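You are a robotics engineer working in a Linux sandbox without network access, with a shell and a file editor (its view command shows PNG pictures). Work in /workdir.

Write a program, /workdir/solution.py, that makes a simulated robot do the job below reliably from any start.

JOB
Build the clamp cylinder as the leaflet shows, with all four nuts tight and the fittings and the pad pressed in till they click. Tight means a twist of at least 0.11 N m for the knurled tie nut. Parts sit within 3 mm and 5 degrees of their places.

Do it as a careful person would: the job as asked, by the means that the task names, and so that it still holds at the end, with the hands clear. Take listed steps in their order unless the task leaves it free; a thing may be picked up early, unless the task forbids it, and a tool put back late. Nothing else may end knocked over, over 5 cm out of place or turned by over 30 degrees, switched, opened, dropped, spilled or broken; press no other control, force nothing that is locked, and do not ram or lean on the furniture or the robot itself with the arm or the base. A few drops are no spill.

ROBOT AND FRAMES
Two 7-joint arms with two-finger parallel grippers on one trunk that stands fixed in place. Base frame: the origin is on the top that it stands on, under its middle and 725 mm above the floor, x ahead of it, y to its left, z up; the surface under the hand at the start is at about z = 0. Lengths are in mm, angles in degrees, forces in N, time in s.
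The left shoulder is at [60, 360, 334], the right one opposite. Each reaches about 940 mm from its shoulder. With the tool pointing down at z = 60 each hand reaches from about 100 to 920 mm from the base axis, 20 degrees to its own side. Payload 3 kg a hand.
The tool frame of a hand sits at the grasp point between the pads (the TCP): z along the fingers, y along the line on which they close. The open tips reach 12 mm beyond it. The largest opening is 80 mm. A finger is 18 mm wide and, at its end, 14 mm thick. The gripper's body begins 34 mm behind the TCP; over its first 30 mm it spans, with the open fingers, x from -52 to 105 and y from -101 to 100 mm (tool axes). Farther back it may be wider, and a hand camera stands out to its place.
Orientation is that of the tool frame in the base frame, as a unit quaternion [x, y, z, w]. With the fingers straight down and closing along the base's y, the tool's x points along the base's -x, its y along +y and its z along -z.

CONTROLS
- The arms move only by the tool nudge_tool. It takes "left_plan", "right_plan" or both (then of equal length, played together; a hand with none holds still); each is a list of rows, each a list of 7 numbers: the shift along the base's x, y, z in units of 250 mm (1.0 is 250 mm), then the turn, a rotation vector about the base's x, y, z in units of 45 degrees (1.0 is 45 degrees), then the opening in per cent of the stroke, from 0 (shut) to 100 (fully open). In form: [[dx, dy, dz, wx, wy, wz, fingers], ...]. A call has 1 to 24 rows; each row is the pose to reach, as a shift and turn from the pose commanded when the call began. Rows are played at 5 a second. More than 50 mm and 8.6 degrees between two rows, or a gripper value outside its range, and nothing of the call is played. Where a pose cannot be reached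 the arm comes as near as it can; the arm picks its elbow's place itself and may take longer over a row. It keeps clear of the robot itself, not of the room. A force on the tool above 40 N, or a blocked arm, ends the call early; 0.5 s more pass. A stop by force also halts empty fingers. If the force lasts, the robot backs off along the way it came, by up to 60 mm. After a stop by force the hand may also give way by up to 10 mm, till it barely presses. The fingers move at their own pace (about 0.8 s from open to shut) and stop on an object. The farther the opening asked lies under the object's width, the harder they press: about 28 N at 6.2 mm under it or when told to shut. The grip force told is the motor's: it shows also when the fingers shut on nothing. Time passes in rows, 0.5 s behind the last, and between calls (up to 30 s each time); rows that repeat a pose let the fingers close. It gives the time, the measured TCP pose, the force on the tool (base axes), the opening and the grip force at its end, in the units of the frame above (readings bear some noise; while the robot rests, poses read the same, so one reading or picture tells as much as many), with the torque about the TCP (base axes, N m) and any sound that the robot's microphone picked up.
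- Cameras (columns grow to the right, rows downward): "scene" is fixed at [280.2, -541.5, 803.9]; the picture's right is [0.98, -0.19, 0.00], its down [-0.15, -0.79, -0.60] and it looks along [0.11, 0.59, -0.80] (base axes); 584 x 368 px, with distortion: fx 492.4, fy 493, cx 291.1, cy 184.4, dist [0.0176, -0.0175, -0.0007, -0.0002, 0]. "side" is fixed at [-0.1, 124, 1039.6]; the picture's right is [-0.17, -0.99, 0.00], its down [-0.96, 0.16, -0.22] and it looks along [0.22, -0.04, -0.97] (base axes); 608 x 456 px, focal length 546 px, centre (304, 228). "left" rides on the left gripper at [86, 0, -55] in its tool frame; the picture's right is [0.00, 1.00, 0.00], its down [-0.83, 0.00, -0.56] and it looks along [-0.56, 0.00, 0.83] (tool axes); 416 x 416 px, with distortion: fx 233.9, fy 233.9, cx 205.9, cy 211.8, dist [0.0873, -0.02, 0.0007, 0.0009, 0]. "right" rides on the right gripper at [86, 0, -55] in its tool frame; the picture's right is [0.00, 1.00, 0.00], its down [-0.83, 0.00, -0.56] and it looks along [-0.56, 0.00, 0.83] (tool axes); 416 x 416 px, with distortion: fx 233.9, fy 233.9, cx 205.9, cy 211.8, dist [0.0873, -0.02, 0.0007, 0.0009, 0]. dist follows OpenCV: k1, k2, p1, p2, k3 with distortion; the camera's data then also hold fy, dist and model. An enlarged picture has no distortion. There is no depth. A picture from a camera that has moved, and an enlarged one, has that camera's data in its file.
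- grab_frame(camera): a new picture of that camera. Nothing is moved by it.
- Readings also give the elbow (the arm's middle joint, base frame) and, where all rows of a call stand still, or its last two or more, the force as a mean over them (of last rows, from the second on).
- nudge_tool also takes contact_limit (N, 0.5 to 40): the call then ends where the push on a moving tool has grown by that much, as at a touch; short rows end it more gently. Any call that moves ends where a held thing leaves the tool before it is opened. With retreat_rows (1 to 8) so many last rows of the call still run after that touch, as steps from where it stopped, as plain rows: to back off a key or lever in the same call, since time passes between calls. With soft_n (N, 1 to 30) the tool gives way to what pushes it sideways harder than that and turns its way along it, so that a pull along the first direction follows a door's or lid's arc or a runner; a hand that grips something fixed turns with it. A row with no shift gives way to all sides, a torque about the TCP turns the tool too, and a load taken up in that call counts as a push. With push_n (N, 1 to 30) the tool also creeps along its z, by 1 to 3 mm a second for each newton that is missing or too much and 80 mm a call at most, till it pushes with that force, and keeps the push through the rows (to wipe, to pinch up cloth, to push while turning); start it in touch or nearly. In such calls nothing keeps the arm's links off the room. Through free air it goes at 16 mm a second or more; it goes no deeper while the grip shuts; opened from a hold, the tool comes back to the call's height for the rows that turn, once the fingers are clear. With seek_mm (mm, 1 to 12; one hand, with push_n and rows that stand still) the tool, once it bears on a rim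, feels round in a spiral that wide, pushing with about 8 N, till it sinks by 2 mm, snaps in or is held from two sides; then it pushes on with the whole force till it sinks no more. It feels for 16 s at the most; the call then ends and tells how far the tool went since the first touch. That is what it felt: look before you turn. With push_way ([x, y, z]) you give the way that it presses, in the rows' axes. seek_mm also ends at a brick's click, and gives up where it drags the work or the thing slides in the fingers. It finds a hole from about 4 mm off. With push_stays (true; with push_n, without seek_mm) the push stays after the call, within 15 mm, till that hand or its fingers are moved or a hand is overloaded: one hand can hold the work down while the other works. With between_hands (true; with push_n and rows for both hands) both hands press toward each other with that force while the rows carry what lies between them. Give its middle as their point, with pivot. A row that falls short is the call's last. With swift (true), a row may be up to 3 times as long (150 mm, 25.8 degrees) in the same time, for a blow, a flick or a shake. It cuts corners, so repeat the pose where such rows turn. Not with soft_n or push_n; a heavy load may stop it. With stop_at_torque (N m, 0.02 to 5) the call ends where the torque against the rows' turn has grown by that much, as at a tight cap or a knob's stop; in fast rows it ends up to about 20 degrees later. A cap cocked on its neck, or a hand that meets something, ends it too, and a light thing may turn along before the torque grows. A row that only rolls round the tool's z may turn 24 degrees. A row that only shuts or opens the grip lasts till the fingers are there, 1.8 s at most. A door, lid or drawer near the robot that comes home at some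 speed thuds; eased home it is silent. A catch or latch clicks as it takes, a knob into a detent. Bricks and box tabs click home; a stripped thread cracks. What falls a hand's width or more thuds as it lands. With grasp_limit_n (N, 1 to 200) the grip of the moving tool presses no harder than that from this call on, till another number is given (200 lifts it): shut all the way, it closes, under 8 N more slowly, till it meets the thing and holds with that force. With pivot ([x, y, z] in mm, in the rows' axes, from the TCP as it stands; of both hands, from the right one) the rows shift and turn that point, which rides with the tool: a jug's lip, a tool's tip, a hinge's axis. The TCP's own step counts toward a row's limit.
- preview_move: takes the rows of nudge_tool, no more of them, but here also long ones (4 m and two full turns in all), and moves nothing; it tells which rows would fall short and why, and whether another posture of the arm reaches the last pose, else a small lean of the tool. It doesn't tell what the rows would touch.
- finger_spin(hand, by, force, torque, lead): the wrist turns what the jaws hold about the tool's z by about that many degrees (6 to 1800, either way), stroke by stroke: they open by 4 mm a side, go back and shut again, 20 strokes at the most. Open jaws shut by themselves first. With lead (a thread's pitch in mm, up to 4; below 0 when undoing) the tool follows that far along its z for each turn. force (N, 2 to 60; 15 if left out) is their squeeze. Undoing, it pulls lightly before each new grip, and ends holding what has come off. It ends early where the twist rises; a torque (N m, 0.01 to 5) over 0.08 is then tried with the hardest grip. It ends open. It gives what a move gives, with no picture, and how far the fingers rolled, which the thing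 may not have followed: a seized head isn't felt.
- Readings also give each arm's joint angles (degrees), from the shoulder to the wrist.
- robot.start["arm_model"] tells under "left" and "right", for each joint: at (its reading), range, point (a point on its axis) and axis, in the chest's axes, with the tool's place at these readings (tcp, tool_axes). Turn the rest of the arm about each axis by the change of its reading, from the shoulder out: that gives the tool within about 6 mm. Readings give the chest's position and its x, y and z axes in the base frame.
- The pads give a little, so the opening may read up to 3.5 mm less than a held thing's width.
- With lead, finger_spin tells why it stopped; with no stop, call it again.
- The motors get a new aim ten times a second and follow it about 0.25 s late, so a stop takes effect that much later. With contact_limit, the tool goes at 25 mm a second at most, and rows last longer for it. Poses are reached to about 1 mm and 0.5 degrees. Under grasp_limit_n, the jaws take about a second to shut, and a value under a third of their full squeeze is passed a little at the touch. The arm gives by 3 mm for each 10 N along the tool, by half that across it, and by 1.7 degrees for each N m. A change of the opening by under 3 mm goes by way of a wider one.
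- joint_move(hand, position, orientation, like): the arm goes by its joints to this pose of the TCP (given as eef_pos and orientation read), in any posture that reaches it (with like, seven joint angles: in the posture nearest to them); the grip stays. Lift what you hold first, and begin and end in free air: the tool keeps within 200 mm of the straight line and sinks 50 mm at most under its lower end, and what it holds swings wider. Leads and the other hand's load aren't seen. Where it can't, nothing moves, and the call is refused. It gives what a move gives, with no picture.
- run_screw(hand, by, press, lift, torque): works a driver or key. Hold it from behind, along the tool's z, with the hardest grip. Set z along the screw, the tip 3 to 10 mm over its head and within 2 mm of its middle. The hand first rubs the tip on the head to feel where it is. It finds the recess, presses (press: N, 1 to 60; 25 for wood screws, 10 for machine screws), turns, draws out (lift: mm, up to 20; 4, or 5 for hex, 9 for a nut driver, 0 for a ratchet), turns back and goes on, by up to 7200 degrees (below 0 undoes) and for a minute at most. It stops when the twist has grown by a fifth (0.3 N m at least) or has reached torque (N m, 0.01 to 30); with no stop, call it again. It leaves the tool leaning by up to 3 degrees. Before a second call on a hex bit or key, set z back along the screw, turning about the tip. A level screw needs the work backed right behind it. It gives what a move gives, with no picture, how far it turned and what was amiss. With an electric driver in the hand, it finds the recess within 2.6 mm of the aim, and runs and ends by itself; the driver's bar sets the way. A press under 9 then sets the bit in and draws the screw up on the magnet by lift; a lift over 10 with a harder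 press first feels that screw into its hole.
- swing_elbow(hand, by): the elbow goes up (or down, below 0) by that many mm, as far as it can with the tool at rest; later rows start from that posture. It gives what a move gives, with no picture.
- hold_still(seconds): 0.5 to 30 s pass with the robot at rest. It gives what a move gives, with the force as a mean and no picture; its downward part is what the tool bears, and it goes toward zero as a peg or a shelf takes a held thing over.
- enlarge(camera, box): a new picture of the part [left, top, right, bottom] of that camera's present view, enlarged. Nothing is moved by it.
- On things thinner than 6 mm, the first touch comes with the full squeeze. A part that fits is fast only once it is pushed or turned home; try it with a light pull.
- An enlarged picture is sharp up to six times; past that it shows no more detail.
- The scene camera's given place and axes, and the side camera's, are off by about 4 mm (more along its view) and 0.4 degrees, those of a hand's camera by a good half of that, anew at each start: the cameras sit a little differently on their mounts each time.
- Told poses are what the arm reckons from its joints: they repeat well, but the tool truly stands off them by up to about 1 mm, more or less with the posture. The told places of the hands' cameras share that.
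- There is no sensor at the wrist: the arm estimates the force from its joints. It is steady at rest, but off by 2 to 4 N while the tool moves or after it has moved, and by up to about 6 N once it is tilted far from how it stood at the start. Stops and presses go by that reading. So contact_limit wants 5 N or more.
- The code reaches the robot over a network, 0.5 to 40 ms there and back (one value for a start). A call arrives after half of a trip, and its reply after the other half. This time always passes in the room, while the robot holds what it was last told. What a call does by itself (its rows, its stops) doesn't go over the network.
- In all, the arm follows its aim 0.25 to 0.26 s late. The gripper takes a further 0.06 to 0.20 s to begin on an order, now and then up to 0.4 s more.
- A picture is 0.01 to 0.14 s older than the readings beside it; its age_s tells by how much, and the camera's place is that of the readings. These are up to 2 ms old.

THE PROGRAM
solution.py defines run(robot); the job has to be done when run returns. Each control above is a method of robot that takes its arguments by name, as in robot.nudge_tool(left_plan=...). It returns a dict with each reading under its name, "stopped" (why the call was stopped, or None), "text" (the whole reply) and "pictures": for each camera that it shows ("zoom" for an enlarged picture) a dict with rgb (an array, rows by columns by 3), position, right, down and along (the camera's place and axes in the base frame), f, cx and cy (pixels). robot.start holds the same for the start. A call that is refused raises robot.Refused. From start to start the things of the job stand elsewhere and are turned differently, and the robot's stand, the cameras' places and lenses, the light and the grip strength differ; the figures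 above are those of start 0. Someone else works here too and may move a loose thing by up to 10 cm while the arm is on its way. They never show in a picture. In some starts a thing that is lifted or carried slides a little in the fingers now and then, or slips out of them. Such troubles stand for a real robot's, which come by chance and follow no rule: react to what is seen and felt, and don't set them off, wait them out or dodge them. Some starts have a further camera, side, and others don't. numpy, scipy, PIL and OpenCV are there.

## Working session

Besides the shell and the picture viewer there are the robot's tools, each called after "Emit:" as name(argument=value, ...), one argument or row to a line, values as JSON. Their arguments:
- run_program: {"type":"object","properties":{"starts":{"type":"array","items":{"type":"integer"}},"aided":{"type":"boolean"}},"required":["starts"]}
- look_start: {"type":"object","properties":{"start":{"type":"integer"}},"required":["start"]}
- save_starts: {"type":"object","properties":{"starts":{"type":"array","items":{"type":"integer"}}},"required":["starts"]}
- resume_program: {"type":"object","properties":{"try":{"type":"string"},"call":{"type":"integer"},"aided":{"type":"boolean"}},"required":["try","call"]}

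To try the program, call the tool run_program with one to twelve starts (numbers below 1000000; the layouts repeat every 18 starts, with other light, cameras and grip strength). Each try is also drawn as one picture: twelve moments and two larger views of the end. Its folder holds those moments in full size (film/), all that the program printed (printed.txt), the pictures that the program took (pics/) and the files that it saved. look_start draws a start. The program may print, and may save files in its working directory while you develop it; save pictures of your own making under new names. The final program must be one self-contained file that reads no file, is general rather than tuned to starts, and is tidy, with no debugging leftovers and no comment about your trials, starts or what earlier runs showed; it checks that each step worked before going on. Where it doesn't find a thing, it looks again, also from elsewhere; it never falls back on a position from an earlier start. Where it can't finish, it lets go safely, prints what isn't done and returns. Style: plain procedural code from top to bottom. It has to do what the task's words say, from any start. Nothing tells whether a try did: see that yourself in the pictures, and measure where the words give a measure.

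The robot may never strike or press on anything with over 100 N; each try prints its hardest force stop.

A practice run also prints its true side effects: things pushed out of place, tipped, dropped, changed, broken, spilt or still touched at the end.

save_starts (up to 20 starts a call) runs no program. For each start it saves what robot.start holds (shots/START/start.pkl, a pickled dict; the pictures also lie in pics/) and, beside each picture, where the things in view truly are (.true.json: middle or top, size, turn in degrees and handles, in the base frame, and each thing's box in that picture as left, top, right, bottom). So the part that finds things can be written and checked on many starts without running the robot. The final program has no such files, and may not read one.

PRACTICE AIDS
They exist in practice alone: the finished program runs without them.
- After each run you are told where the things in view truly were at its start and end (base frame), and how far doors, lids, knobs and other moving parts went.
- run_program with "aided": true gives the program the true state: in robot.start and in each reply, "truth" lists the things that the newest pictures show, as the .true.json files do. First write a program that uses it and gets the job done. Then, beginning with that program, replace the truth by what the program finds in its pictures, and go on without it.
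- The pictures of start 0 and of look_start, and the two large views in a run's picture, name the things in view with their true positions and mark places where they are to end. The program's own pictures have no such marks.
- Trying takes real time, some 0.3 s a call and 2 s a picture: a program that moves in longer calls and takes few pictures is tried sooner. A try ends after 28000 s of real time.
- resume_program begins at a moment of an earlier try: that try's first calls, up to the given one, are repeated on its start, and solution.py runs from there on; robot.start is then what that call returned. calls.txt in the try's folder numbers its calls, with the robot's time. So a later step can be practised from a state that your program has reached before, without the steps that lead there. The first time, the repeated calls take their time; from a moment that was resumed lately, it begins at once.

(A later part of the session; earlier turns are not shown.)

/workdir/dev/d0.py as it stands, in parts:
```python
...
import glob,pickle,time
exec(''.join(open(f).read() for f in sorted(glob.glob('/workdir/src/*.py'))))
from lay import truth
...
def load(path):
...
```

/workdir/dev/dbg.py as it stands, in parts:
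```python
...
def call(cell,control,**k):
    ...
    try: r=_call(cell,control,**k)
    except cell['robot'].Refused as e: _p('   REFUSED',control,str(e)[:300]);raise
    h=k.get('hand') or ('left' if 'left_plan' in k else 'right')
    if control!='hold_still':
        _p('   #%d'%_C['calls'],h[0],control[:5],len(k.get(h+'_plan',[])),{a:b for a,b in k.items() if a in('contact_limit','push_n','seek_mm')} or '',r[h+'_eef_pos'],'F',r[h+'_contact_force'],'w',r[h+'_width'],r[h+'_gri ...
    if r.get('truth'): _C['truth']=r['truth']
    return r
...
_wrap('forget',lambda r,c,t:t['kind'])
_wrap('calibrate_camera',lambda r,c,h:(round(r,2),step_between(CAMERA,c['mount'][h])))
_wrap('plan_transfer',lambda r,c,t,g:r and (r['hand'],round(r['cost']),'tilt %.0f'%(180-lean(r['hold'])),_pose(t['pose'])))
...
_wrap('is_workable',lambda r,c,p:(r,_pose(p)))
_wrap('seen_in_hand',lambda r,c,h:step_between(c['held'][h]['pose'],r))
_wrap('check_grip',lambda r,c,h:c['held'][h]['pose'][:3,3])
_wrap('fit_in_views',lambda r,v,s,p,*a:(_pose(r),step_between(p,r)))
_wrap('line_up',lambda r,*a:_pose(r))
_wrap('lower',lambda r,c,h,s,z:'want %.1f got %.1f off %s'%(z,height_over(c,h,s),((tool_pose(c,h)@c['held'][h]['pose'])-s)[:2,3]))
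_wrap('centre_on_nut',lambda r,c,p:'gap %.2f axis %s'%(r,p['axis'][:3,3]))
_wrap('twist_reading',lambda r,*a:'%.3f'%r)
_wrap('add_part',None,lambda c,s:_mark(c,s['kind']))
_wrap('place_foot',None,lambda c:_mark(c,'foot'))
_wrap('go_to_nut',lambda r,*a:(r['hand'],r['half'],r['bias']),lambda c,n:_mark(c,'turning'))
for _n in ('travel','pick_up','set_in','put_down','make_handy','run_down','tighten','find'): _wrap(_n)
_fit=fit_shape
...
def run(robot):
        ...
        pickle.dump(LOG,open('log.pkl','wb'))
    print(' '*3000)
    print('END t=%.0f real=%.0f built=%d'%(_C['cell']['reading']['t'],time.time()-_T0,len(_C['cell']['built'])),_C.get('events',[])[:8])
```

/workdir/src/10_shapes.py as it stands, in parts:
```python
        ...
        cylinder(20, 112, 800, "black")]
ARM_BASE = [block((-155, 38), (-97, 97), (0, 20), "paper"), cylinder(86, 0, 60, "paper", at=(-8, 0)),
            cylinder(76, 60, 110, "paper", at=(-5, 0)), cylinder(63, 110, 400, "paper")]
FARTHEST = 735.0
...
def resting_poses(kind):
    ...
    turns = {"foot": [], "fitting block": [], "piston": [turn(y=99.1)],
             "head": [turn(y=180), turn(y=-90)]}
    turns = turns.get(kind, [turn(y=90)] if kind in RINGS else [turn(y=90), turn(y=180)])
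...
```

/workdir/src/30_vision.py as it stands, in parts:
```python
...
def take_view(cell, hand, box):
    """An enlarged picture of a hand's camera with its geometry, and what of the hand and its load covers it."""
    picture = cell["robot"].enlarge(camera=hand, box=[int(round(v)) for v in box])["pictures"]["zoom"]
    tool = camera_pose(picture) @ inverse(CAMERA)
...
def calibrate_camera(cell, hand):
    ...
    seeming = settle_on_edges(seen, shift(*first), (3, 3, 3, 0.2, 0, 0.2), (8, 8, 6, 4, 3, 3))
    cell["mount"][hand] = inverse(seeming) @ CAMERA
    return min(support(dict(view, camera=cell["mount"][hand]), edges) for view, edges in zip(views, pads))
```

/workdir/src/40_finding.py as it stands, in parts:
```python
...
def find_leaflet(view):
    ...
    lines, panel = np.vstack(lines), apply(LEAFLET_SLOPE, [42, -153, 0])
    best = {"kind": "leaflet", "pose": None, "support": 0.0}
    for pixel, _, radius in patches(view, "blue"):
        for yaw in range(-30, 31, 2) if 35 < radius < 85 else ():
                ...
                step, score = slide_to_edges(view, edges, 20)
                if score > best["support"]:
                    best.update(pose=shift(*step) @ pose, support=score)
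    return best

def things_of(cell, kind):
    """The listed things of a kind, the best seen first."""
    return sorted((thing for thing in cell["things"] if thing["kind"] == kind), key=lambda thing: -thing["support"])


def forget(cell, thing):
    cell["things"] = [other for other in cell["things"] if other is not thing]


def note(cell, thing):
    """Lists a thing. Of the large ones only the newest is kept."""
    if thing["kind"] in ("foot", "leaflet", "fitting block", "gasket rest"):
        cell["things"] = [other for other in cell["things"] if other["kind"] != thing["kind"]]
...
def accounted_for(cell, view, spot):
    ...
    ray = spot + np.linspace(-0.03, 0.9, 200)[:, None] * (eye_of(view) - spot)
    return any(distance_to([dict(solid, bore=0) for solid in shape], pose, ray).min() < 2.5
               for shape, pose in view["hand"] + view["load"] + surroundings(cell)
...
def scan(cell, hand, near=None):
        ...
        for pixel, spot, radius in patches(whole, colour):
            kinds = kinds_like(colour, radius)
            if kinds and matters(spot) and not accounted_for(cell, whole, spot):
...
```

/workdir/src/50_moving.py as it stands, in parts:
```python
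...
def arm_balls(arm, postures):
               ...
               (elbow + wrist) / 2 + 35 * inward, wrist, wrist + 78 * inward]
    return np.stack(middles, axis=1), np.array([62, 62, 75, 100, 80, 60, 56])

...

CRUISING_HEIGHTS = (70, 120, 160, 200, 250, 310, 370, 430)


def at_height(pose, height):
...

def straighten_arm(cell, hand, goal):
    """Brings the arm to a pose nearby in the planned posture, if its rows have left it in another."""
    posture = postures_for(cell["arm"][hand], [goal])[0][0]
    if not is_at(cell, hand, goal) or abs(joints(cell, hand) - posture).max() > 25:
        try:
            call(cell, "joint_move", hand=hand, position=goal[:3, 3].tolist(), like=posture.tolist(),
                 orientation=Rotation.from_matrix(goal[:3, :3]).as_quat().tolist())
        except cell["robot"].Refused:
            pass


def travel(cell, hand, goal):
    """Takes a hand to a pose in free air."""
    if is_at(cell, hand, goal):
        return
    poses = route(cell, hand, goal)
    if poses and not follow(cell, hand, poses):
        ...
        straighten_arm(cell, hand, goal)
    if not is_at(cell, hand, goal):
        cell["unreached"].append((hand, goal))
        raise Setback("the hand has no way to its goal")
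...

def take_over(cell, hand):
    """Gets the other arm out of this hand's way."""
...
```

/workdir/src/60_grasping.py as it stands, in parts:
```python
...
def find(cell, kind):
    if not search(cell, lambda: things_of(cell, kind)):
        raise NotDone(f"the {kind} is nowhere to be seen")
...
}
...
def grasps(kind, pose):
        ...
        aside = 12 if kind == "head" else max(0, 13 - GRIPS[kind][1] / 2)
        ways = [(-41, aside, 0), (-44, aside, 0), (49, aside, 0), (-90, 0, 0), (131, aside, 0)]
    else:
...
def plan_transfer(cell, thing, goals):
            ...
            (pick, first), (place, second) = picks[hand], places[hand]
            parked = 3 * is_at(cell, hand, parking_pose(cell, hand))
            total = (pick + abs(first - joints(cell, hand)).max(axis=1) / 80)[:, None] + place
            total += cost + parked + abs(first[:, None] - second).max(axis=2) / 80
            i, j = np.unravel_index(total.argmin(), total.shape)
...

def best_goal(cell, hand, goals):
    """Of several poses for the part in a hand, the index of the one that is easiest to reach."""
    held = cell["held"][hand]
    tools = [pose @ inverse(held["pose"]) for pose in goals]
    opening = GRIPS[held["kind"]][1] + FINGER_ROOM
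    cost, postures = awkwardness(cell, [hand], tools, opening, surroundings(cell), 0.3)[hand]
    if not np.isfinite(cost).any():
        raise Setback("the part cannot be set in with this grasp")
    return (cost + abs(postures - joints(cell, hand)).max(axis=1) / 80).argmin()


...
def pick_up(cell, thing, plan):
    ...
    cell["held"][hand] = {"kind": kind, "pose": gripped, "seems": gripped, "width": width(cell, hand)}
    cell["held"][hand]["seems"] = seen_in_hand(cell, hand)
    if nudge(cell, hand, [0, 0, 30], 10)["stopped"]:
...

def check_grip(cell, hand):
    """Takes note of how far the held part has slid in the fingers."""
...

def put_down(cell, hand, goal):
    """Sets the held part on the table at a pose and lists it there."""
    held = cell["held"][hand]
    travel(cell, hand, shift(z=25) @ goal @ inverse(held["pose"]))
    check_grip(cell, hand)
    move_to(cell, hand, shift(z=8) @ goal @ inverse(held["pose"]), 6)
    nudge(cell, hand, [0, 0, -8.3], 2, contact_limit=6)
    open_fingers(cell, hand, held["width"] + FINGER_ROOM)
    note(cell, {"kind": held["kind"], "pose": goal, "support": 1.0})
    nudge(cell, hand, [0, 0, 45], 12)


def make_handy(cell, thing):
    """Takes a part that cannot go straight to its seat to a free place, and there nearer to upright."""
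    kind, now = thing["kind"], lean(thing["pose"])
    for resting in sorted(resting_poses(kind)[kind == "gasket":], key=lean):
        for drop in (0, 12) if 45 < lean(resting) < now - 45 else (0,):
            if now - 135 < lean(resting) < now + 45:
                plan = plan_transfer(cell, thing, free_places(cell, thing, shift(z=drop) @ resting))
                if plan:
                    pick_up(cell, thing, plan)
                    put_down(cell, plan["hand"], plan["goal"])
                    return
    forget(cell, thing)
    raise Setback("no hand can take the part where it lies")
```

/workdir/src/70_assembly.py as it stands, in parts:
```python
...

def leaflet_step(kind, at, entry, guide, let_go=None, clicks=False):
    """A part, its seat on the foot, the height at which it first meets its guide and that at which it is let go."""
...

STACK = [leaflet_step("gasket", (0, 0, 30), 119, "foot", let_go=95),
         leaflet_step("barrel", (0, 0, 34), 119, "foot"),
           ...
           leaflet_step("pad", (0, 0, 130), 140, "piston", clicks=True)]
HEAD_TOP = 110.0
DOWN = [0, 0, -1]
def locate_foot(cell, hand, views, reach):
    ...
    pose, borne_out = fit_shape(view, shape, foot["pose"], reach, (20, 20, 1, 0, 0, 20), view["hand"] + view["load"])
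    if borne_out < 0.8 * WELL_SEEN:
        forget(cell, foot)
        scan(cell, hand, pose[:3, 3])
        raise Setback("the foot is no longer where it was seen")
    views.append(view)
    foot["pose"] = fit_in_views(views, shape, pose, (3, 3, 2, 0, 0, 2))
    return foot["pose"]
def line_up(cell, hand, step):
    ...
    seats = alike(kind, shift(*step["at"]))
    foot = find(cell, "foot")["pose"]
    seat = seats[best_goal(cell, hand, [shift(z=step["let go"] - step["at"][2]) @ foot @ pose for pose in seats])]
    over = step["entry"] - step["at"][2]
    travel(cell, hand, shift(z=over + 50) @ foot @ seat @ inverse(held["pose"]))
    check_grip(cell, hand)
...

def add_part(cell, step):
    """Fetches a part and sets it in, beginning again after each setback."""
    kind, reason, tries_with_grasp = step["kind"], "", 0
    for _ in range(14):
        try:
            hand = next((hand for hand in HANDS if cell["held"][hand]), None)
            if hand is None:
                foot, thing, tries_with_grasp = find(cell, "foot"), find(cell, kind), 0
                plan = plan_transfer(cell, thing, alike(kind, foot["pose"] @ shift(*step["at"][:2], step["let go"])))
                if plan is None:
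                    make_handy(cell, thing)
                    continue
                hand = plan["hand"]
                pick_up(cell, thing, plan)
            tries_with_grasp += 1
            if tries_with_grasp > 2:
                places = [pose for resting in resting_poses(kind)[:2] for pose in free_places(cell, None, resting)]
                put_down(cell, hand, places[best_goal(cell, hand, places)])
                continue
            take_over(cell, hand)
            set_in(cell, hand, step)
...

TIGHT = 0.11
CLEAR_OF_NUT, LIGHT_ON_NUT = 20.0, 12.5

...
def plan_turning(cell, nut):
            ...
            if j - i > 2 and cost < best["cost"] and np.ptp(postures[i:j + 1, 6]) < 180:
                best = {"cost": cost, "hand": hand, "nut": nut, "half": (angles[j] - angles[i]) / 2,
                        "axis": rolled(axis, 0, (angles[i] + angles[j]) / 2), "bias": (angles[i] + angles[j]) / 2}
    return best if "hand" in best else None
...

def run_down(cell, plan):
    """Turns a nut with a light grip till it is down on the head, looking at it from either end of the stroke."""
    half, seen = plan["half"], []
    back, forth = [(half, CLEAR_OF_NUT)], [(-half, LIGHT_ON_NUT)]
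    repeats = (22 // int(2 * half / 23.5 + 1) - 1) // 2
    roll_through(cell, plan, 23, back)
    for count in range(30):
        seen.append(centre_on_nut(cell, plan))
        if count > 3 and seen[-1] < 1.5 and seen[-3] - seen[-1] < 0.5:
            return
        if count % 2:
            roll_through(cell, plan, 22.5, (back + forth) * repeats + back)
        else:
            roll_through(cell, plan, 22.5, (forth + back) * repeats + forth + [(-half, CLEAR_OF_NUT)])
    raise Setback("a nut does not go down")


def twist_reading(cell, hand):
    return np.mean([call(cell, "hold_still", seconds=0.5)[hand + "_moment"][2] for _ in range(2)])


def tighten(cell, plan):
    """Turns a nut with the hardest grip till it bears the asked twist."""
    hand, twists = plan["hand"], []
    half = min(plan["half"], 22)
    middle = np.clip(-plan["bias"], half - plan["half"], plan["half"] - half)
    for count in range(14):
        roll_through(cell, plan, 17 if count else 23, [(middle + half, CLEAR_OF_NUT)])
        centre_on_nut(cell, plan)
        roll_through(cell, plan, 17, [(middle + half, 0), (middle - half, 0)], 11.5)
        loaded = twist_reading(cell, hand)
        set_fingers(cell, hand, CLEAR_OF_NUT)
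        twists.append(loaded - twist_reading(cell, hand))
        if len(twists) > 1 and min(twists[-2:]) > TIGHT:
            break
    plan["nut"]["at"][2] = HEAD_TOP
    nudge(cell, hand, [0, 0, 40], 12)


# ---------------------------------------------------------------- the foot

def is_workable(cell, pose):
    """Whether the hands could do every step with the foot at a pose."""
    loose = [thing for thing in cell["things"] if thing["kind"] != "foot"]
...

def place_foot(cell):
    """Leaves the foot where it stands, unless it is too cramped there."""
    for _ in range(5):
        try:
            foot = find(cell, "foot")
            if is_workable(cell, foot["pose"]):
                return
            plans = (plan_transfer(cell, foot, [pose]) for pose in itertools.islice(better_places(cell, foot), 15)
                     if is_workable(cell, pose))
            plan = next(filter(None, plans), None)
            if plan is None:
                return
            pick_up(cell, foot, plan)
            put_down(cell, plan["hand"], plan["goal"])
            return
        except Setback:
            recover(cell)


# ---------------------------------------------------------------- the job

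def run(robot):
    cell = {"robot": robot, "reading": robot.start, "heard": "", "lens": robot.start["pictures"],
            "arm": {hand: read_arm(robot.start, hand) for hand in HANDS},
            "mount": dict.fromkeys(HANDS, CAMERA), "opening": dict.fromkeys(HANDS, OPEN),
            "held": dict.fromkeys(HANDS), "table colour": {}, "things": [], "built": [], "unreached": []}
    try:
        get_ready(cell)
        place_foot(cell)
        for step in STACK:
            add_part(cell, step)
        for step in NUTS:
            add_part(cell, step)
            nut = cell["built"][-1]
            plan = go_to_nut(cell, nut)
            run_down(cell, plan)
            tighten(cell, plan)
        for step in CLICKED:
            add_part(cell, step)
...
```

```bash
cd /workdir && cp -r src /tmp/src_v1 && cat > /tmp/ed.py <<'E'
import re
def sub(path,old,new):
    p='/workdir/src/'+path;s=open(p).read()
    assert s.count(old)==1,(path,s.count(old),old[:60])
    open(p,'w').write(s.replace(old,new))
def func(path,name,new):
    p='/workdir/src/'+path;s=open(p).read()
    m=re.search(r'^def %s\(.*?(?=^\S|\Z)'%name,s,re.S|re.M) if False else re.search(r'^def %s\(.*\n(?:(?:[ ].*)?\n)*'%name,s,re.M)
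    assert m,name
    open(p,'w').write(s[:m.start()]+(new.strip('\n')+'\n\n\n' if new.strip() else '')+s[m.end():])
E
cp /tmp/ed.py dev/ed.py; cat > /tmp/b.py <<'E'
exec(open('/workdir/dev/ed.py').read())
sub('10_shapes.py','''ARM_BASE = [block((-155, 38), (-97, 97), (0, 20), "paper"), cylinder(86, 0, 60, "paper", at=(-8, 0)),
            cylinder(76, 60, 110, "paper", at=(-5, 0)), cylinder(63, 110, 400, "paper")]''',
'''ARM_BASE = [block((-155, 56), (-115, 115), (0, 38), "paper"), cylinder(104, 0, 78, "paper", at=(-8, 0)),
            cylinder(94, 78, 128, "paper", at=(-5, 0)), cylinder(81, 128, 400, "paper")]''')
sub('10_shapes.py','''"head": [turn(y=180), turn(y=-90)]}''','''"head": [turn(y=180), turn(y=-90)], "bush": [turn(y=74), turn(y=90), turn(y=180)]}''')
func('20_robot.py','call','''
def ask(cell, control, **arguments):
    try:
        return getattr(cell["robot"], control)(**arguments)
    except cell["robot"].Refused as refusal:
        raise Setback(f"the robot refused {control}: {refusal}") from refusal


def call(cell, control, **arguments):
    """Runs a control that moves the robot and keeps its readings."""
    reading = cell["reading"] = ask(cell, control, **arguments)
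    cell["heard"] += " " + str(reading.get("heard") or "")
    return reading
''')
func('20_robot.py','force','''
def twist(cell, hand):
    return cell["reading"][hand + "_moment"][2]
''')
sub('30_vision.py','''picture = cell["robot"].enlarge(camera=hand, box=[int(round(v)) for v in box])["pictures"]["zoom"]''',
'''picture = ask(cell, "enlarge", camera=hand, box=[int(round(v)) for v in box])["pictures"]["zoom"]''')
sub('40_finding.py','''    best = {"kind": "leaflet", "pose": None, "support": 0.0}
''','''    ground = [(42 + x, -153 + y, 0) for x in (-17, 17) for y in (-33, 33)]
    blue = colour_mask(view, "blue").astype(np.float32)
    best = {"kind": "leaflet", "pose": None, "support": 0.0}
''')
sub('40_finding.py','''                if score > best["support"]:
                    best.update(pose=shift(*step) @ pose, support=score)''','''                pose = shift(*step) @ pose
                if score > best["support"] and sample(blue, project(view, apply(pose, ground))[None]).min() > 0.4:
                    best.update(pose=pose, support=score)''')
func('40_finding.py','things_of','''
def things_of(cell, kind):
    """The listed things of a kind, those that stand and are well seen first."""
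    things = [thing for thing in cell["things"] if thing["kind"] == kind]
    return sorted(things, key=lambda thing: -thing["support"] - 0.3 * abs(thing["pose"][2, 2]))


def lies_about(cell, kind):
    """Whether a thing of this kind is neither built in nor in a hand."""
    used = sum(part["kind"] == kind for part in [*cell["built"], *cell["held"].values()] if part)
    return used < (len(TIE_RODS) if kind == "nut" else 1)
''')
sub('40_finding.py','pose, ray).min() < 2.5','pose, ray).min() < 4')
sub('40_finding.py','kinds = kinds_like(colour, radius)','kinds = [kind for kind in kinds_like(colour, radius) if lies_about(cell, kind)]')
sub('50_moving.py','np.array([62, 62, 75, 100, 80, 60, 56])','np.array([70, 70, 75, 100, 80, 60, 56])')
func('50_moving.py','straighten_arm','''
def straighten_arm(cell, hand, goal):
    """Brings the arm to a pose nearby in the planned posture, if its rows have left it in another."""
    posture = postures_for(cell["arm"][hand], [goal])[0][0]
    if not is_at(cell, hand, goal, ARRIVED) or abs(joints(cell, hand) - posture).max() > 25:
        try:
            call(cell, "joint_move", hand=hand, position=goal[:3, 3].tolist(), like=posture.tolist(),
                 orientation=Rotation.from_matrix(goal[:3, :3]).as_quat().tolist())
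        except Setback:
            elbows = arm_at(cell["arm"][hand], np.array([joints(cell, hand), posture]))[1][:, 3, 2]
            if elbows[1] > elbows[0] + 5:
                call(cell, "swing_elbow", hand=hand, by=float(elbows[1] - elbows[0]))
''')
sub('50_moving.py','CRUISING_HEIGHTS = (70, 120, 160, 200, 250, 310, 370, 430)\n','CRUISING_HEIGHTS = (70, 120, 160, 200, 250, 310, 370, 430)\nARRIVED = 7.0\n')
sub('50_moving.py','''    if is_at(cell, hand, goal):
        return
    poses = route''','''    if is_at(cell, hand, goal, ARRIVED):
        return
    poses = route''')
sub('50_moving.py','''    if not is_at(cell, hand, goal):
        cell["unreached"]''','''    if not is_at(cell, hand, goal, ARRIVED):
        cell["unreached"]''')
sub('50_moving.py','''def take_over(cell, hand):''','''def is_parked(cell, hand):
    return is_at(cell, hand, parking_pose(cell, hand), ARRIVED)


def take_over(cell, hand):''')
G='60_grasping.py'
sub(G,'parked = 3 * is_at(cell, hand, parking_pose(cell, hand))\n            ','')
sub(G,'total += cost + parked +','total += cost + 3 * is_parked(cell, hand) +')
sub(G,'''ways = [(-41, aside, 0), (-44, aside, 0), (49, aside, 0), (-90, 0, 0), (131, aside, 0)]''',
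 '''ways = [(tilt, aside * (tilt != -90), abs(tilt) / 20) for tilt in (-26, -41, -44, 49, -90, 131)]''')
func(G,'best_goal','''
def best_goal(cell, hand, goals):
    """Of several poses for the part in a hand, the index of the one that is easiest to reach, or None."""
    held = cell["held"][hand]
    tools = [pose @ inverse(held["pose"]) for pose in goals]
    opening = GRIPS[held["kind"]][1] + FINGER_ROOM
    cost, postures = awkwardness(cell, [hand], tools, opening, surroundings(cell), 0.3)[hand]
    cost += abs(postures - joints(cell, hand)).max(axis=1) / 80
    return cost.argmin() if np.isfinite(cost).any() else None
''')
func(G,'seen_in_hand','')
func(G,'check_grip','')
func(G,'pick_up','''
def has_slipped(cell, hand):
    return width(cell, hand) < cell["held"][hand]["width"] - 6


def check_grip(cell, hand):
    """Looks at the held part and takes note of how far it has sunk or tipped between the pads since the first look."""
    held, tool = cell["held"][hand], tool_pose(cell, hand)
    if has_slipped(cell, hand):
        raise Setback("the part has slipped out of the fingers")
    shape, before = SHAPES[held["kind"]], held.get("seems", held["pose"])
    view = look_at_part(cell, hand, held["kind"], tool @ held["pose"], 9)
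    view, fingers = dict(view, camera=cell["mount"][hand]), [(view["hand"][0][0], shift())]
    sinking, freedom = np.array([-tool[2, :3] * [1, 0, 1], np.zeros(3)]), np.zeros((6, 6))
    freedom[:3, 0], freedom[1, 1], freedom[:, 2] = 2 * sinking[0], 0.5, step_between(before, turn(y=3) @ before)
    seems, borne_out = fit_shape(view, shape, before, 0, freedom, fingers)
    if "seems" not in held:
        held.update(seems=seems, support=borne_out)
        return
    if borne_out < 0.85 * held["support"]:
        fits = [fit_shape(view, shape, turn(y=tilt) @ before, 10, freedom, fingers, sinking) for tilt in range(-18, 19, 6)]
        seems = max(fits + [(seems, borne_out + 0.08)], key=lambda fit: fit[1])[0]
    slide, edges = seems @ inverse(before), outline(shape, before, eye_of(view), fingers)
    pixels, across = edge_pixels(view, edges)
    change = abs(((project(view, apply(slide, edges[:, :3])) - pixels) * across).sum(axis=1))
    if change.sum() > 0.45 * len(change) * pixels_per_mm(view, before[:3, 3]):
        held.update(pose=slide @ held["pose"], seems=seems)


def pick_up(cell, thing, plan):
    """Closes in on a part, looking at it on the way, and grips it."""
    hand, hold, pose, kind = plan["hand"], plan["hold"], plan["start"], thing["kind"]
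    shape, (_, thickness, squeeze) = SHAPES[kind], GRIPS[kind]
    take_over(cell, hand)
    cell["opening"][hand] = thickness + FINGER_ROOM
    travel(cell, hand, shift(z=80) @ pose @ hold)
    scan(cell, hand, pose[:3, 3])
    others, views, rise = surroundings(cell, thing), [], 4 * (kind == "gasket")
    over = apply(pose, corners(shape))[:, 2].max() + 8 - lowest(finger_shape(0), [pose @ hold])[0]
    for height, reach in ((over, 12), (0, 5)):
        view = look_at_part(cell, hand, kind, pose, reach)
        pose, borne_out = fit_shape(view, shape, pose, reach, (20, 20, rise, 0, 0, 5), view["hand"] + others)
        if borne_out < 0.8 * WELL_SEEN or colour_share(view, kind, pose) < 0.2:
            forget(cell, thing)
            raise Setback("the part is no longer where it was seen")
        views.append(view)
        pose = thing["pose"] = fit_in_views(views, shape, pose, (3, 3, rise, 0, 0, 3), others)
        if shape[0]["round"] and abs(pose[2, 2]) > 0.7:
            pose[:3, :3] = plan["start"][:3, :3]
        if gaps(hand_shape(cell["opening"][hand]), [pose @ hold], others)[0] < 0.5:
            raise Setback("something is in the hand's way")
        move_to(cell, hand, shift(z=height) @ pose @ hold, **({} if height else {"pace": 5, "contact_limit": 8}))
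        if not is_at(cell, hand, shift(z=height) @ pose @ hold, ARRIVED if height else 3):
            cell["unreached"].append((hand, pose @ hold))
            raise Setback("the fingers do not get to the part")
    set_fingers(cell, hand, 0, 2, grasp_limit_n=squeeze)
    forget(cell, thing)
    if not -4 < width(cell, hand) - thickness < 2:
        raise Setback("the fingers did not close on the part")
    gripped = inverse(tool_pose(cell, hand)) @ pose
    gripped[1, 3] = 0
    cell["held"][hand] = {"kind": kind, "pose": gripped, "width": width(cell, hand)}
    check_grip(cell, hand)
    if nudge(cell, hand, [0, 0, 30], 10)["stopped"]:
        raise Setback("the part did not come up with the hand")
''')
func(G,'put_down','''
def put_down(cell, hand, goal):
    """Sets the held part on the table at a pose and lists it there."""
    held = cell["held"][hand]
    travel(cell, hand, shift(z=25) @ goal @ inverse(held["pose"]))
    check_grip(cell, hand)
    goal = shift(z=0.3 - lowest(SHAPES[held["kind"]], [goal])[0]) @ goal
    tool = goal @ inverse(held["pose"])
    move_to(cell, hand, shift(z=8 + max(0, 2 - lowest(hand_shape(OPEN), [tool])[0])) @ tool, 6)
    nudge(cell, hand, [0, 0, -8.3], 2, contact_limit=6)
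    open_fingers(cell, hand, held["width"] + FINGER_ROOM)
    note(cell, {"kind": held["kind"], "pose": goal, "support": 1.0})
    nudge(cell, hand, [0, 0, 45], 12)


def give_back(cell, hand):
    """Sets the held part down at a free place, as near to upright as its grasp allows."""
    held = cell["held"][hand]
    as_held = tool_pose(cell, hand) @ held["pose"]
    as_held[:3, 3] -= [*as_held[:2, 3], lowest(SHAPES[held["kind"]], [as_held])[0]]
    for drop, resting in itertools.product((4, 16), resting_poses(held["kind"])[held["kind"] == "gasket":] + [as_held]):
        places = free_places(cell, None, shift(z=drop) @ resting)
        index = best_goal(cell, hand, places)
        if index is not None:
            put_down(cell, hand, places[index])
            return
    raise Setback("there is no place to set the part down")
''')
A='70_assembly.py'
func(A,'leaflet_step','''
def leaflet_step(kind, at, entry, guide, slack, let_go=None, clicks=False):
    """A part and its seat on the foot.

    It first meets its guide at the height entry. Within slack of its seat nothing is left on which it could catch.
    """
    return {"kind": kind, "at": np.array(at, float), "entry": entry, "guide": guide, "slack": slack,
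            "let go": let_go or at[2], "clicks": clicks}
''')
s=open('/workdir/src/'+A).read();i=s.index('STACK = [');j=s.index('HEAD_TOP =')
open('/workdir/src/'+A,'w').write(s[:i]+'''STACK = [leaflet_step("gasket", (0, 0, 30), 119, "foot", 3, let_go=95),
         leaflet_step("barrel", (0, 0, 34), 119, "foot", 2.2),
         leaflet_step("piston", (0, 0, 40), 119, "barrel", 8),
         leaflet_step("buffer ring", (0, 0, 56), 140, "piston", 3, let_go=115),
         leaflet_step("head", (0, 0, 90), 140, "foot", 1.8),
         leaflet_step("bush", (0, 0, 98), 140, "piston", 5)]
NUTS = [leaflet_step("nut", (*rod, 116), 119, "foot", 1.1) for rod in TIE_RODS]
CLICKED = [leaflet_step("red fitting", (-PORT, 0, 20), 30, "foot", 6, clicks=True),
           leaflet_step("blue fitting", (PORT, 0, 100), 110, "head", 6, clicks=True),
           leaflet_step("pad", (0, 0, 130), 140, "piston", 6, clicks=True)]
'''+s[j:])
sub(A,'''    seat = seats[best_goal(cell, hand, [shift(z=step["let go"] - step["at"][2]) @ foot @ pose for pose in seats])]
    over = step["entry"] - step["at"][2]
''','''    index = best_goal(cell, hand, [shift(z=step["let go"] - step["at"][2] + 1) @ foot @ pose for pose in seats])
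    if index is None:
        raise Setback("the part cannot be set in with this grasp")
    seat, over = seats[index], step["entry"] - step["at"][2]
''')
func(A,'lower','''
def lower(cell, hand, seat, height, slack):
    """Lowers the held part to a height over its seat. Where it catches, it is pushed, then felt into its way."""
    aim, stuck = (seat @ inverse(cell["held"][hand]["pose"]))[:2, 3], 0
    for _ in range(9):
        while not stuck and height_over(cell, hand, seat) > height + 1.0 and not has_clicked(cell):
            before = height_over(cell, hand, seat)
            step = [*aim - tool_pose(cell, hand)[:2, 3], -min(before - height + (height == 0), 70)]
            if nudge(cell, hand, step, 3, contact_limit=6)["stopped"] or height_over(cell, hand, seat) > before - 0.5:
                break
        if has_slipped(cell, hand):
            raise Setback("the part has slipped out of the fingers")
        before = height_over(cell, hand, seat)
        if before < height + slack or has_clicked(cell):
            return
        feeling = ({}, {"seek_mm": 3}, {"seek_mm": 6})[stuck]
        found = play(cell, hand, [np.zeros(3)] * 3, push_n=9, push_way=DOWN, **feeling)["stopped"]
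        if found and height_over(cell, hand, seat) < height + slack + 2:
            return
        aim = tool_pose(cell, hand)[:2, 3]
        stuck = 0 if height_over(cell, hand, seat) < before - 1.5 else stuck + 1
        if stuck > 2:
            break
    raise Setback("the part does not go in")
''')
func(A,'set_in','''
def is_seated(cell, hand, step):
    """Whether a picture shows the part in its seat."""
    shape = SHAPES[step["kind"]]
    seat = locate_foot(cell, hand, [], 8) @ shift(*step["at"])
    view = look_at_part(cell, hand, step["kind"], seat, 12)
    return fit_shape(view, shape, seat, 1, (1, 1, 0.3, 0, 0, 2), view["hand"] + surroundings(cell))[1] > 0.8 * WELL_SEEN


def set_in(cell, hand, step):
    """Takes the held part to its seat and lets it go there."""
    seat = line_up(cell, hand, step)
    cell["heard"] = ""
    try:
        lower(cell, hand, seat, free_fall(cell, hand, step, seat), step["slack"])
        if step["clicks"]:
            press_home(cell, hand)
    except Setback:
        nudge(cell, hand, [0, 0, step["entry"] - step["at"][2] + 10 - height_over(cell, hand, seat)], 6)
        raise
    open_fingers(cell, hand, GRIPS[step["kind"]][1] + FINGER_ROOM)
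    nudge(cell, hand, [0, 0, max(45, 170 - tool_pose(cell, hand)[2, 3])], 15)
''')
E
python3 /tmp/b.py && echo ok
```

```text
ok
```

```bash
cd /workdir && cat > /tmp/b.py <<'E'
exec(open('/workdir/dev/ed.py').read())
A='70_assembly.py'
sub(A,'HEAD_TOP = 110.0','STEPS = STACK + NUTS + CLICKED\nHEAD_TOP = 110.0')
func(A,'is_seated','')
func(A,'recover','''
def is_seated(cell, hand, step):
    """Whether a picture shows the part in its seat."""
    try:
        seat = locate_foot(cell, hand, [], 8) @ shift(*step["at"])
    except Setback:
        return False
    view, covers = look_at_part(cell, hand, step["kind"], seat, 12), surroundings(cell)
    return fit_shape(view, SHAPES[step["kind"]], seat, 1, (1, 1, 0.3, 0, 0, 2), view["hand"] + covers)[1] > 0.8 * WELL_SEEN


def fetch(cell, step):
    """Takes up the part for a step, in a grasp that suits its seat."""
    for _ in range(4):
        foot, thing = find(cell, "foot"), find(cell, step["kind"])
        plan = plan_transfer(cell, thing, alike(step["kind"], foot["pose"] @ shift(*step["at"][:2], step["let go"])))
        if plan:
            pick_up(cell, thing, plan)
            return
        make_handy(cell, thing)
    raise Setback("no grasp suits both the part and its seat")
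''')
func(A,'add_part','''
def add_part(cell, step):
    """Fetches a part, unless a hand still holds it, sets it in and looks whether it sits."""
    kind = step["kind"]
    if busy_hand(cell) and cell["held"][busy_hand(cell)]["tries"] >= 2:
        give_back(cell, busy_hand(cell))
    if not busy_hand(cell):
        fetch(cell, step)
    hand = busy_hand(cell)
    cell["held"][hand]["tries"] += 1
    set_in(cell, hand, step)
    cell["built"].append(dict(step))
    if not is_seated(cell, hand, step):
        spare = sum(later["kind"] == kind for later in STEPS[len(cell["built"]):])
        part = cell["built"].pop()
        if search(cell, lambda: len(things_of(cell, kind)) > spare):
            raise Setback("the part has not stayed in its seat")
        print(f"The {kind} was felt to go in, but could not be made out in its seat.")
        cell["built"].append(part)
''')
sub(A,'''    foot = find(cell, "foot")["pose"]
    index = best_goal''','''    foot = find(cell, "foot")["pose"]
    take_over(cell, hand)
    index = best_goal''')
sub(A,'TIGHT = 0.11\n','TIGHT, TWIST_NOISE = 0.11, 0.06\n')
sub(A,'3 * is_at(cell, hand, parking_pose(cell, hand))','3 * is_parked(cell, hand)')
sub(A,'''"half": (angles[j] - angles[i]) / 2,
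''','''"half": (angles[j] - angles[i]) / 2, "idle twists": [],
''')
sub(A,'''    if borne_out < 0.8 * WELL_SEEN:
        raise Setback("a nut is not to be seen on its rod")
    step = found[:3, 3] - pose[:3, 3]
    plan["axis"] = shift(*step[:2]) @ plan["axis"]
    nut["at"] = nut["at"] + [0, 0, step[2]]
''','''    if borne_out > 0.8 * WELL_SEEN:
        step = found[:3, 3] - pose[:3, 3]
        plan["axis"] = shift(*step[:2]) @ plan["axis"]
        nut["at"] = nut["at"] + [0, 0, step[2]]
    elif colour_share(view, "nut", pose) < 0.2:
        cell["built"].pop()
        raise Setback("the nut has come off its rod")
''')
func(A,'run_down','''
def run_down(cell, plan):
    """Turns a nut with a light grip till it is down on the head, looking at it from either end of the stroke."""
    half, seen, turned = plan["half"], [], 0
    back, forth = [(half, CLEAR_OF_NUT)], [(-half, LIGHT_ON_NUT)]
    repeats = (22 // int(2 * half / 23.5 + 1) - 1) // 2
    roll_through(cell, plan, 23, back)
    for count in range(30):
        seen.append(centre_on_nut(cell, plan))
        plan["idle twists"].append(twist(cell, plan["hand"]))
        if count > 3 and turned > 1.15 * 360 * seen[0] and seen[-1] < 2 and seen[-3] - seen[-1] < 0.6:
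            return
        if count % 2:
            roll_through(cell, plan, 22.5, (back + forth) * repeats + back)
        else:
            roll_through(cell, plan, 22.5, (forth + back) * repeats + forth + [(-half, CLEAR_OF_NUT)])
        turned += (2 * repeats + 1) * half
    raise Setback("the nut does not go down")
''')
func(A,'twist_reading','')
func(A,'tighten','''
def tighten(cell, plan):
    """Turns a nut with the hardest grip till three strokes running have met more than the asked twist."""
    hand, half, met = plan["hand"], min(plan["half"], 22), 0
    middle = np.clip(-plan["bias"], half - plan["half"], plan["half"] - half)
    new_grip = [(middle + half, CLEAR_OF_NUT), (middle + half, 0)]
    stroke_end = [(middle - half, 0), (middle - half, CLEAR_OF_NUT)]
    roll_through(cell, plan, 23, new_grip[:1])
    centre_on_nut(cell, plan)
    for count in range(20):
        roll_through(cell, plan, 17, stroke_end * (count > 0) + new_grip, 15)
        limit = np.mean(plan["idle twists"]) + TWIST_NOISE + TIGHT - twist(cell, hand)
        stroke = move_to(cell, hand, rolled(plan["axis"], 17, middle - half), stop_at_torque=max(float(limit), 0.02))
        met = met + 1 if stroke["stopped"] else 0
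        if met == 3:
            break
    else:
        print("A nut is down on the head and turned with the hardest grip, but its twist could not be felt.")
    roll_through(cell, plan, 17, stroke_end, 15)
    plan["nut"]["at"] = np.array([*plan["nut"]["at"][:2], HEAD_TOP])
    nudge(cell, hand, [0, 0, 45], 12)
''')
s=open('/workdir/src/'+A).read();i=s.index('def place_foot')
open('/workdir/src/'+A,'w').write(s[:i]+'''def place_foot(cell):
    """Leaves the foot where it stands, unless it is too cramped there."""
    if busy_hand(cell):
        give_back(cell, busy_hand(cell))
    foot = find(cell, "foot")
    if is_workable(cell, foot["pose"]):
        return
    for pose in itertools.islice(better_places(cell, foot), 15):
        plan = is_workable(cell, pose) and plan_transfer(cell, foot, [pose])
        if plan:
            pick_up(cell, foot, plan)
            put_down(cell, plan["hand"], plan["goal"])
            return


# ---------------------------------------------------------------- the job

def get_ready(cell):
    """Lifts both hands over all that stands on the table, checks their cameras and finds the parts."""
    for hand in HANDS:
        nudge(cell, hand, [0, 0, 390 - tool_pose(cell, hand)[2, 3]], 45)
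    lookouts = sorted(LOOKOUTS[:2], key=lambda lookout: abs(tool_pose(cell, lookout[0])[1, 3]))
    for hand, x, y, z, yaw, tilt in lookouts:
        travel(cell, hand, shift(x, y, z) @ pointing_down(yaw, tilt))
        calibrate_camera(cell, hand)
    kinds = ["foot", "leaflet", "fitting block"] + [step["kind"] for step in STEPS]
    search(cell, lambda: all(len(things_of(cell, kind)) >= kinds.count(kind) for kind in kinds))


def do_step(cell, number):
    if len(cell["built"]) == number:
        add_part(cell, STEPS[number])
    if STEPS[number]["kind"] == "nut":
        plan = go_to_nut(cell, cell["built"][number])
        run_down(cell, plan)
        tighten(cell, plan)


def recover(cell):
    """Opens fingers that hold no part and lifts the hands clear."""
    for hand in HANDS:
        if cell["held"][hand] and has_slipped(cell, hand):
            cell["held"][hand] = None
        if not cell["held"][hand] and cell["opening"][hand] < CLEAR_OF_NUT:
            open_fingers(cell, hand, max(width(cell, hand) + FINGER_ROOM, CLEAR_OF_NUT))
        height = tool_pose(cell, hand)[2, 3]
        if height < 165:
            nudge(cell, hand, [0, 0, max(45, 100 - height)], 15)


def keep_trying(cell, tries, action, *arguments):
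    """Runs an action, and after a setback again from its beginning."""
    for tries_left in reversed(range(tries)):
        try:
            return action(cell, *arguments)
        except Setback as setback:
            recover(cell)
            if not tries_left:
                raise NotDone(str(setback)) from setback


def stand_back(cell):
    """Sets down what is still held and takes both hands away from the work."""
    hand = busy_hand(cell)
    if hand:
        try:
            give_back(cell, hand)
        except Setback:
            for _ in range(5):
                if nudge(cell, hand, [0, 0, -90], 4, contact_limit=6)["stopped"]:
                    break
            open_fingers(cell, hand, OPEN)
    recover(cell)
    for hand in HANDS:
        take_over(cell, hand)


def run(robot):
    cell = {"robot": robot, "reading": robot.start, "heard": "", "lens": robot.start["pictures"],
            "arm": {hand: read_arm(robot.start, hand) for hand in HANDS},
            "mount": dict.fromkeys(HANDS, CAMERA), "opening": dict.fromkeys(HANDS, OPEN),
            "held": dict.fromkeys(HANDS), "table colour": {}, "things": [], "built": [], "unreached": []}
    number = 0
    try:
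        keep_trying(cell, 3, get_ready)
        keep_trying(cell, 6, place_foot)
        for number in range(len(STEPS)):
            keep_trying(cell, 12, do_step, number)
    except (NotDone, Setback) as trouble:
        print(f"Not done: {', '.join(step['kind'] for step in STEPS[number:])} ({trouble}).")
    try:
        stand_back(cell)
    except Setback as trouble:
        print(f"The hands are not parked: {trouble}.")
''')
G='60_grasping.py'
sub(G,'"width": width(cell, hand)}','"width": width(cell, hand), "tries": 0}')
sub(G,'def has_slipped(','''def busy_hand(cell):
    return next((hand for hand in HANDS if cell["held"][hand]), None)


def has_slipped(''')
func('30_vision.py','calibrate_camera',re.search(r'^def calibrate_camera.*',open('/workdir/src/30_vision.py').read(),re.S|re.M).group(0).replace('''    cell["mount"][hand] = inverse(seeming) @ CAMERA
    return min(support(dict(view, camera=cell["mount"][hand]), edges) for view, edges in zip(views, pads))''','''    mount = inverse(seeming) @ CAMERA
    if min(support(dict(view, camera=mount), edges) for view, edges in zip(views, pads)) > 0.2:
        cell["mount"][hand] = mount'''))
E
python3 /tmp/b.py; grep -h calibrate_camera runs/01[89]*/printed.txt | sed -E 's/.*calibrate_camera \(([0-9.]+).*/\1/' | sort | tr '\n' ' '
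python3 - <<'E'
s=open('/workdir/dev/dbg.py').read()
s=s.replace("(round(r,2),step_between(CAMERA","(step_between(CAMERA")
s=s.replace("_wrap('seen_in_hand',lambda r,c,h:step_between(c['held'][h]['pose'],r))\n","")
s=s.replace("_wrap('check_grip',lambda r,c,h:c['held'][h]['pose'][:3,3])","""_cg=check_grip
def check_grip(c,h):
    b=c['held'][h]['pose'];_cg(c,h)
    if c['held'][h]['pose'] is not b: _ev('SLIDE %s'%step_between(b,c['held'][h]['pose']))
def _ev(x): _p('!!',x);_C.setdefault('events',[]).append('%.0f %s: %s'%(_C['cell']['reading']['t'],_C.get('kind'),x))
_wrap('check_grip')
_wrap('is_seated',lambda r,*a:r or _ev('NOT SEEN SEATED'))""")
s=s.replace("_wrap('twist_reading',lambda r,*a:'%.3f'%r)\n","")
s=s.replace("lambda r,c,h,s,z:'want","lambda r,c,h,s,z,sl:'want")
s=s.replace("('contact_limit','push_n','seek_mm')","('contact_limit','push_n','seek_mm','stop_at_torque')")
s=s.replace("except cell['robot'].Refused as e","except Setback as e")
s=s.replace("'run_down','tighten','find')","'run_down','tighten','find','give_back','fetch','do_step')")
s=s.replace("    if r.get('truth')","    if 'crack' in str(r.get('heard')): _ev('CRACK')\n    if r.get('truth')")
s=s.replace("print(' '*3000)","print('\\n'*3000)")
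open('/workdir/dev/dbg.py','w').write(s)
E
cat > /tmp/a.py <<'E'
exec(open('/workdir/dev/d0.py').read())
for r in sorted(glob.glob('/workdir/runs/01[89]*/log.pkl')):
    i=int(r.split('start')[1].split('/')[0]);P=[P for k,P,t in true_things(i) if k=='leaflet'][0]@turn(z=90)@shift(-96.5);o=[]
    V=[v for v in load(r) if v['f']<300 and v['tool'][2,3]>230 and v.get('table') is not None][:8]
    for v in V:
        b=find_leaflet(fl(v));o.append('-' if b['pose'] is None else '%.2f/%d'%(b['support'],length((b['pose']-P)[:2,3])))
    print(i,*o,end=' | ')
E
python3 /tmp/a.py
```

```text
0.82 0.86 0.86 0.87 0.89 0.9 0.91 0.93 0 | 1 | 11 | 13 | 14 | 16 | 17 | 2 | 3 | 4 | 8 | 9 | 13 | 5 | 7 | 8 0.48/4 - 0.57/8 0.49/5 - 0.59/7 0.50/4 - | 
```

```bash
cd /workdir && (python3 dev/t4.py 0 1 2 3 4 5 6 7 8 > /tmp/o1 & python3 dev/t4.py 9 10 11 12 13 14 15 16 17 > /tmp/o2; wait); cat /tmp/o1 /tmp/o2 | grep -v check | sed -E 's/, [a-z]+ +[LR]-?[0-9]* c([0-9]|1[0-9]|2[0-4])\b//g; s/, \([LR]0 46\)//g' | cut -c1-200
```

```text
layout 0 [328. 106.]
    gask R42 c24, barr R42 c28, red  L42 c34 26s
layout 1 [401. 284.]
    head [ 111.07 -107.82] RELAY None
    head NO PLAN
    gask R c13, bush L33 c31, red  R42 c25, blue L24 c25 22s
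layout 2 [316. 116.]
    red fitting [451.  84.] RELAY ('right', 15, array([310., -60.]))
    gask R c13, buff L48 c40, red  R42 c26 21s
layout 3 [343. 153.]
    gask R33 c20, nut R42 c25, red  L42 c27, pad R48 c26 22s
layout 4 [309. 385.]
    FOOT 9 [ 71. -45.   0.   0.   0. -50.] ('left', np.float64(21.71876099701142), 33) 14
    buffer ring [ 99. 240.] RELAY None
    buffer ring NO PLAN
    gask R c15, head L c33, nut L33 c26, (R3 46), red  L48 c30 35s
layout 5 [308. -37.]
    head [  73.7  -138.49] RELAY None
    head NO PLAN
    gask R c14, (L0 40), red  R42 c26 22s
layout 6 [194.  62.]
    head [ 112.45 -205.82] RELAY ('left', 44, array([340.,  60.]))
    gask R c17, barr L33 c36, (R0 40), (R6 46) 30s
layout 7 [172. -22.]
    FOOT 0 [148. -78.   0.   0.   0.   0.] ('left', np.float64(16.851582488633603), 24) 5
    gask R c16, bush L42 c27, red  L42 c29 26s
layout 8 [434. 230.]
    gask R c14, red  L42 c27 20s
  lying {'name': 'red air fitting', 'centre': [405.0, -135.0, 8.0], 'size': [15.0, 15.0, 31.0], 'yaw': -126.0, 'tilt': 90, 'foot_top_z': [-2.0, 17.0]}
layout 9 [319.   8.]
    FOOT 1 [-19.  52.   0.   0.   0.   0.] ('right', np.float64(13.038774746360062), 0) 8
    gask R c13, bush L56 c30, nut R-12 c27, nut L42 c25, red  L-44 c49 28s
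layout 10 [218.  83.]
    FOOT 3 [ 62. -23.   0.   0.   0.  75.] ('right', np.float64(13.841917595341442), 0) 15
    gask R24 c18, head R12 c27, nut R48 c38, red  L48 c32 36s
layout 11 [327.  60.]
    gask R24 c17, bush L42 c29, nut L48 c30, nut R24 c26 21s
layout 12 [151. -84.]
    FOOT 0 [189.  84.   0.   0.   0. -25.] ('left', np.float64(16.364745108713855), 12) 4
    gask R c21, head R c36, red  R42 c31 21s
layout 13 [270. -78.]
    gask L24 c20, red  L42 c26 20s
layout 14 [312. 285.]
    buffer ring [167. 315.] RELAY None
    buffer ring NO PLANTraceback (most recent call last):
  File "/workdir/dev/t4.py", line 52, in <module>
    try: q=plan_turning(cell,cell['built'][-1]);out.append('(%s%d %d)'%(q['hand'][0].upper(),round(180-lean(q['axis'])),q['half']))
                                                                        ~^^^^^^^^
TypeError: 'NoneType' object is not subscriptable
```

```bash
cd /workdir && cat > /tmp/a.py <<'E'
__name__='x'
exec(open('/workdir/dev/t5.py').read())
B=[block((-155, 38), (-97, 97), (0, 20), "paper"), cylinder(86, 0, 60, "paper", at=(-8, 0)),cylinder(76, 60, 110, "paper", at=(-5, 0)), cylinder(63, 110, 400, "paper")]
hs=hand_shape(50);groups={'fing':hs[:8],**{'b%d'%i:[s] for i,s in enumerate(HAND_BODY)}}
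R=[]
for h,P,k,why,oj in D:
    if k<1 or k>15 or 'body' not in why: continue
    p=(P[k]+P[k-1])/2;G=[]
    for a in arms.values():
        at=shift(*a['point'][0,:2])
        for gn,g in groups.items():
            pts=apply(p,rim_points(g,3));d=distance_to(B,at,pts);G.append((d.min(),gn,pts[d.argmin()]-at[:3,3],apply(inverse(p),pts[d.argmin()])))
    g=min(G,key=lambda g:g[0])
    if g[0]<32: R.append((int(g[2][2]),int(length(g[2][:2])),int(np.degrees(np.arctan2(abs(g[2][1]),g[2][0]))),g[1],int(g[0]),g[3].astype(int).tolist()))
for r in sorted(R): print(*r,end=' | ')
E
python3 /tmp/a.py
```

```text
14 80 43 fing 0 [6, -38, 11] | 15 88 23 fing 10 [7, -33, 10] | 17 100 38 b0 21 [-20, -101, -33] | 21 114 56 fing 25 [-8, -24, 8] | 22 98 26 fing 19 [6, 38, 11] | 25 98 28 fing 19 [8, -29, 10] | 29 99 10 b0 21 [-22, 100, -41] | 36 104 31 b0 25 [-22, -101, -41] | 40 95 26 fing 17 [8, 33, 11] | 40 95 33 fing 16 [8, 36, 11] | 40 103 32 fing 24 [8, -36, 10] | 52 84 100 b0 -2 [20, 100, -34] | 54 83 59 b0 2 [22, 99, -34] | 59 104 22 b0 26 [21, -101, -45] | 60 91 78 b0 7 [20, 101, -34] | 60 95 4 b0 17 [20, 101, -34] | 60 104 55 fing 23 [8, -29, 11] | 61 91 16 b0 12 [22, -101, -36] | 62 97 30 b0 18 [22, 99, -34] | 63 91 34 b0 12 [20, -101, -34] | 64 94 56 b0 13 [22, -99, -33] | 64 99 32 b1 21 [-52, 14, -40] | 64 102 14 b0 24 [21, 101, -50] | 65 97 115 b0 10 [7, 101, -34] | 65 102 12 b0 25 [22, -100, -41] | 68 105 35 b4 27 [107, -21, -52] | 78 92 4 b0 21 [20, 101, -33] | 80 96 48 b0 23 [-22, 99, -33] | 86 96 47 b4 24 [108, -20, -50] | 89 102 31 b1 30 [-52, 4, -40] | 96 95 52 b4 22 [108, 20, -49] | 98 95 34 b4 23 [107, -21, -52] | 99 91 4 b0 20 [22, -99, -34] | 100 93 65 b0 19 [-22, 100, -36] | 100 95 73 b0 20 [-22, 101, -36] | 104 97 68 b0 23 [-20, -101, -105] | 109 102 23 b4 31 [107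, -4, -50] | 110 94 33 b0 22 [22, 101, -102] | 112 84 49 b2 12 [-27, 89, -134] | 112 99 53 b1 26 [-52, -16, -42] | 112 102 34 b0 30 [22, 100, -64] | 114 95 30 b4 23 [107, -20, -50] | 115 104 57 b0 31 [20, -101, -33] | 116 95 17 b0 25 [22, -100, -69] | 123 88 23 b4 21 [106, -22, -50] | 125 88 0 b4 23 [103, 21, -50] | 129 96 15 b0 31 [22, -99, -34] | 129 96 33 b4 31 [108, 7, -50] | 175 93 10 b0 30 [22, 100, -102] | 182 68 0 b3 5 [-35, 30, -274] | 190 84 34 b1 21 [-52, 14, -40] | 203 92 2 b4 29 [106, 22, -50] | 204 70 4 b4 7 [107, 20, -50] | 208 82 0 b4 19 [107, 20, -50] | 220 58 0 b3 -4 [-46, -5, -274] | 
```

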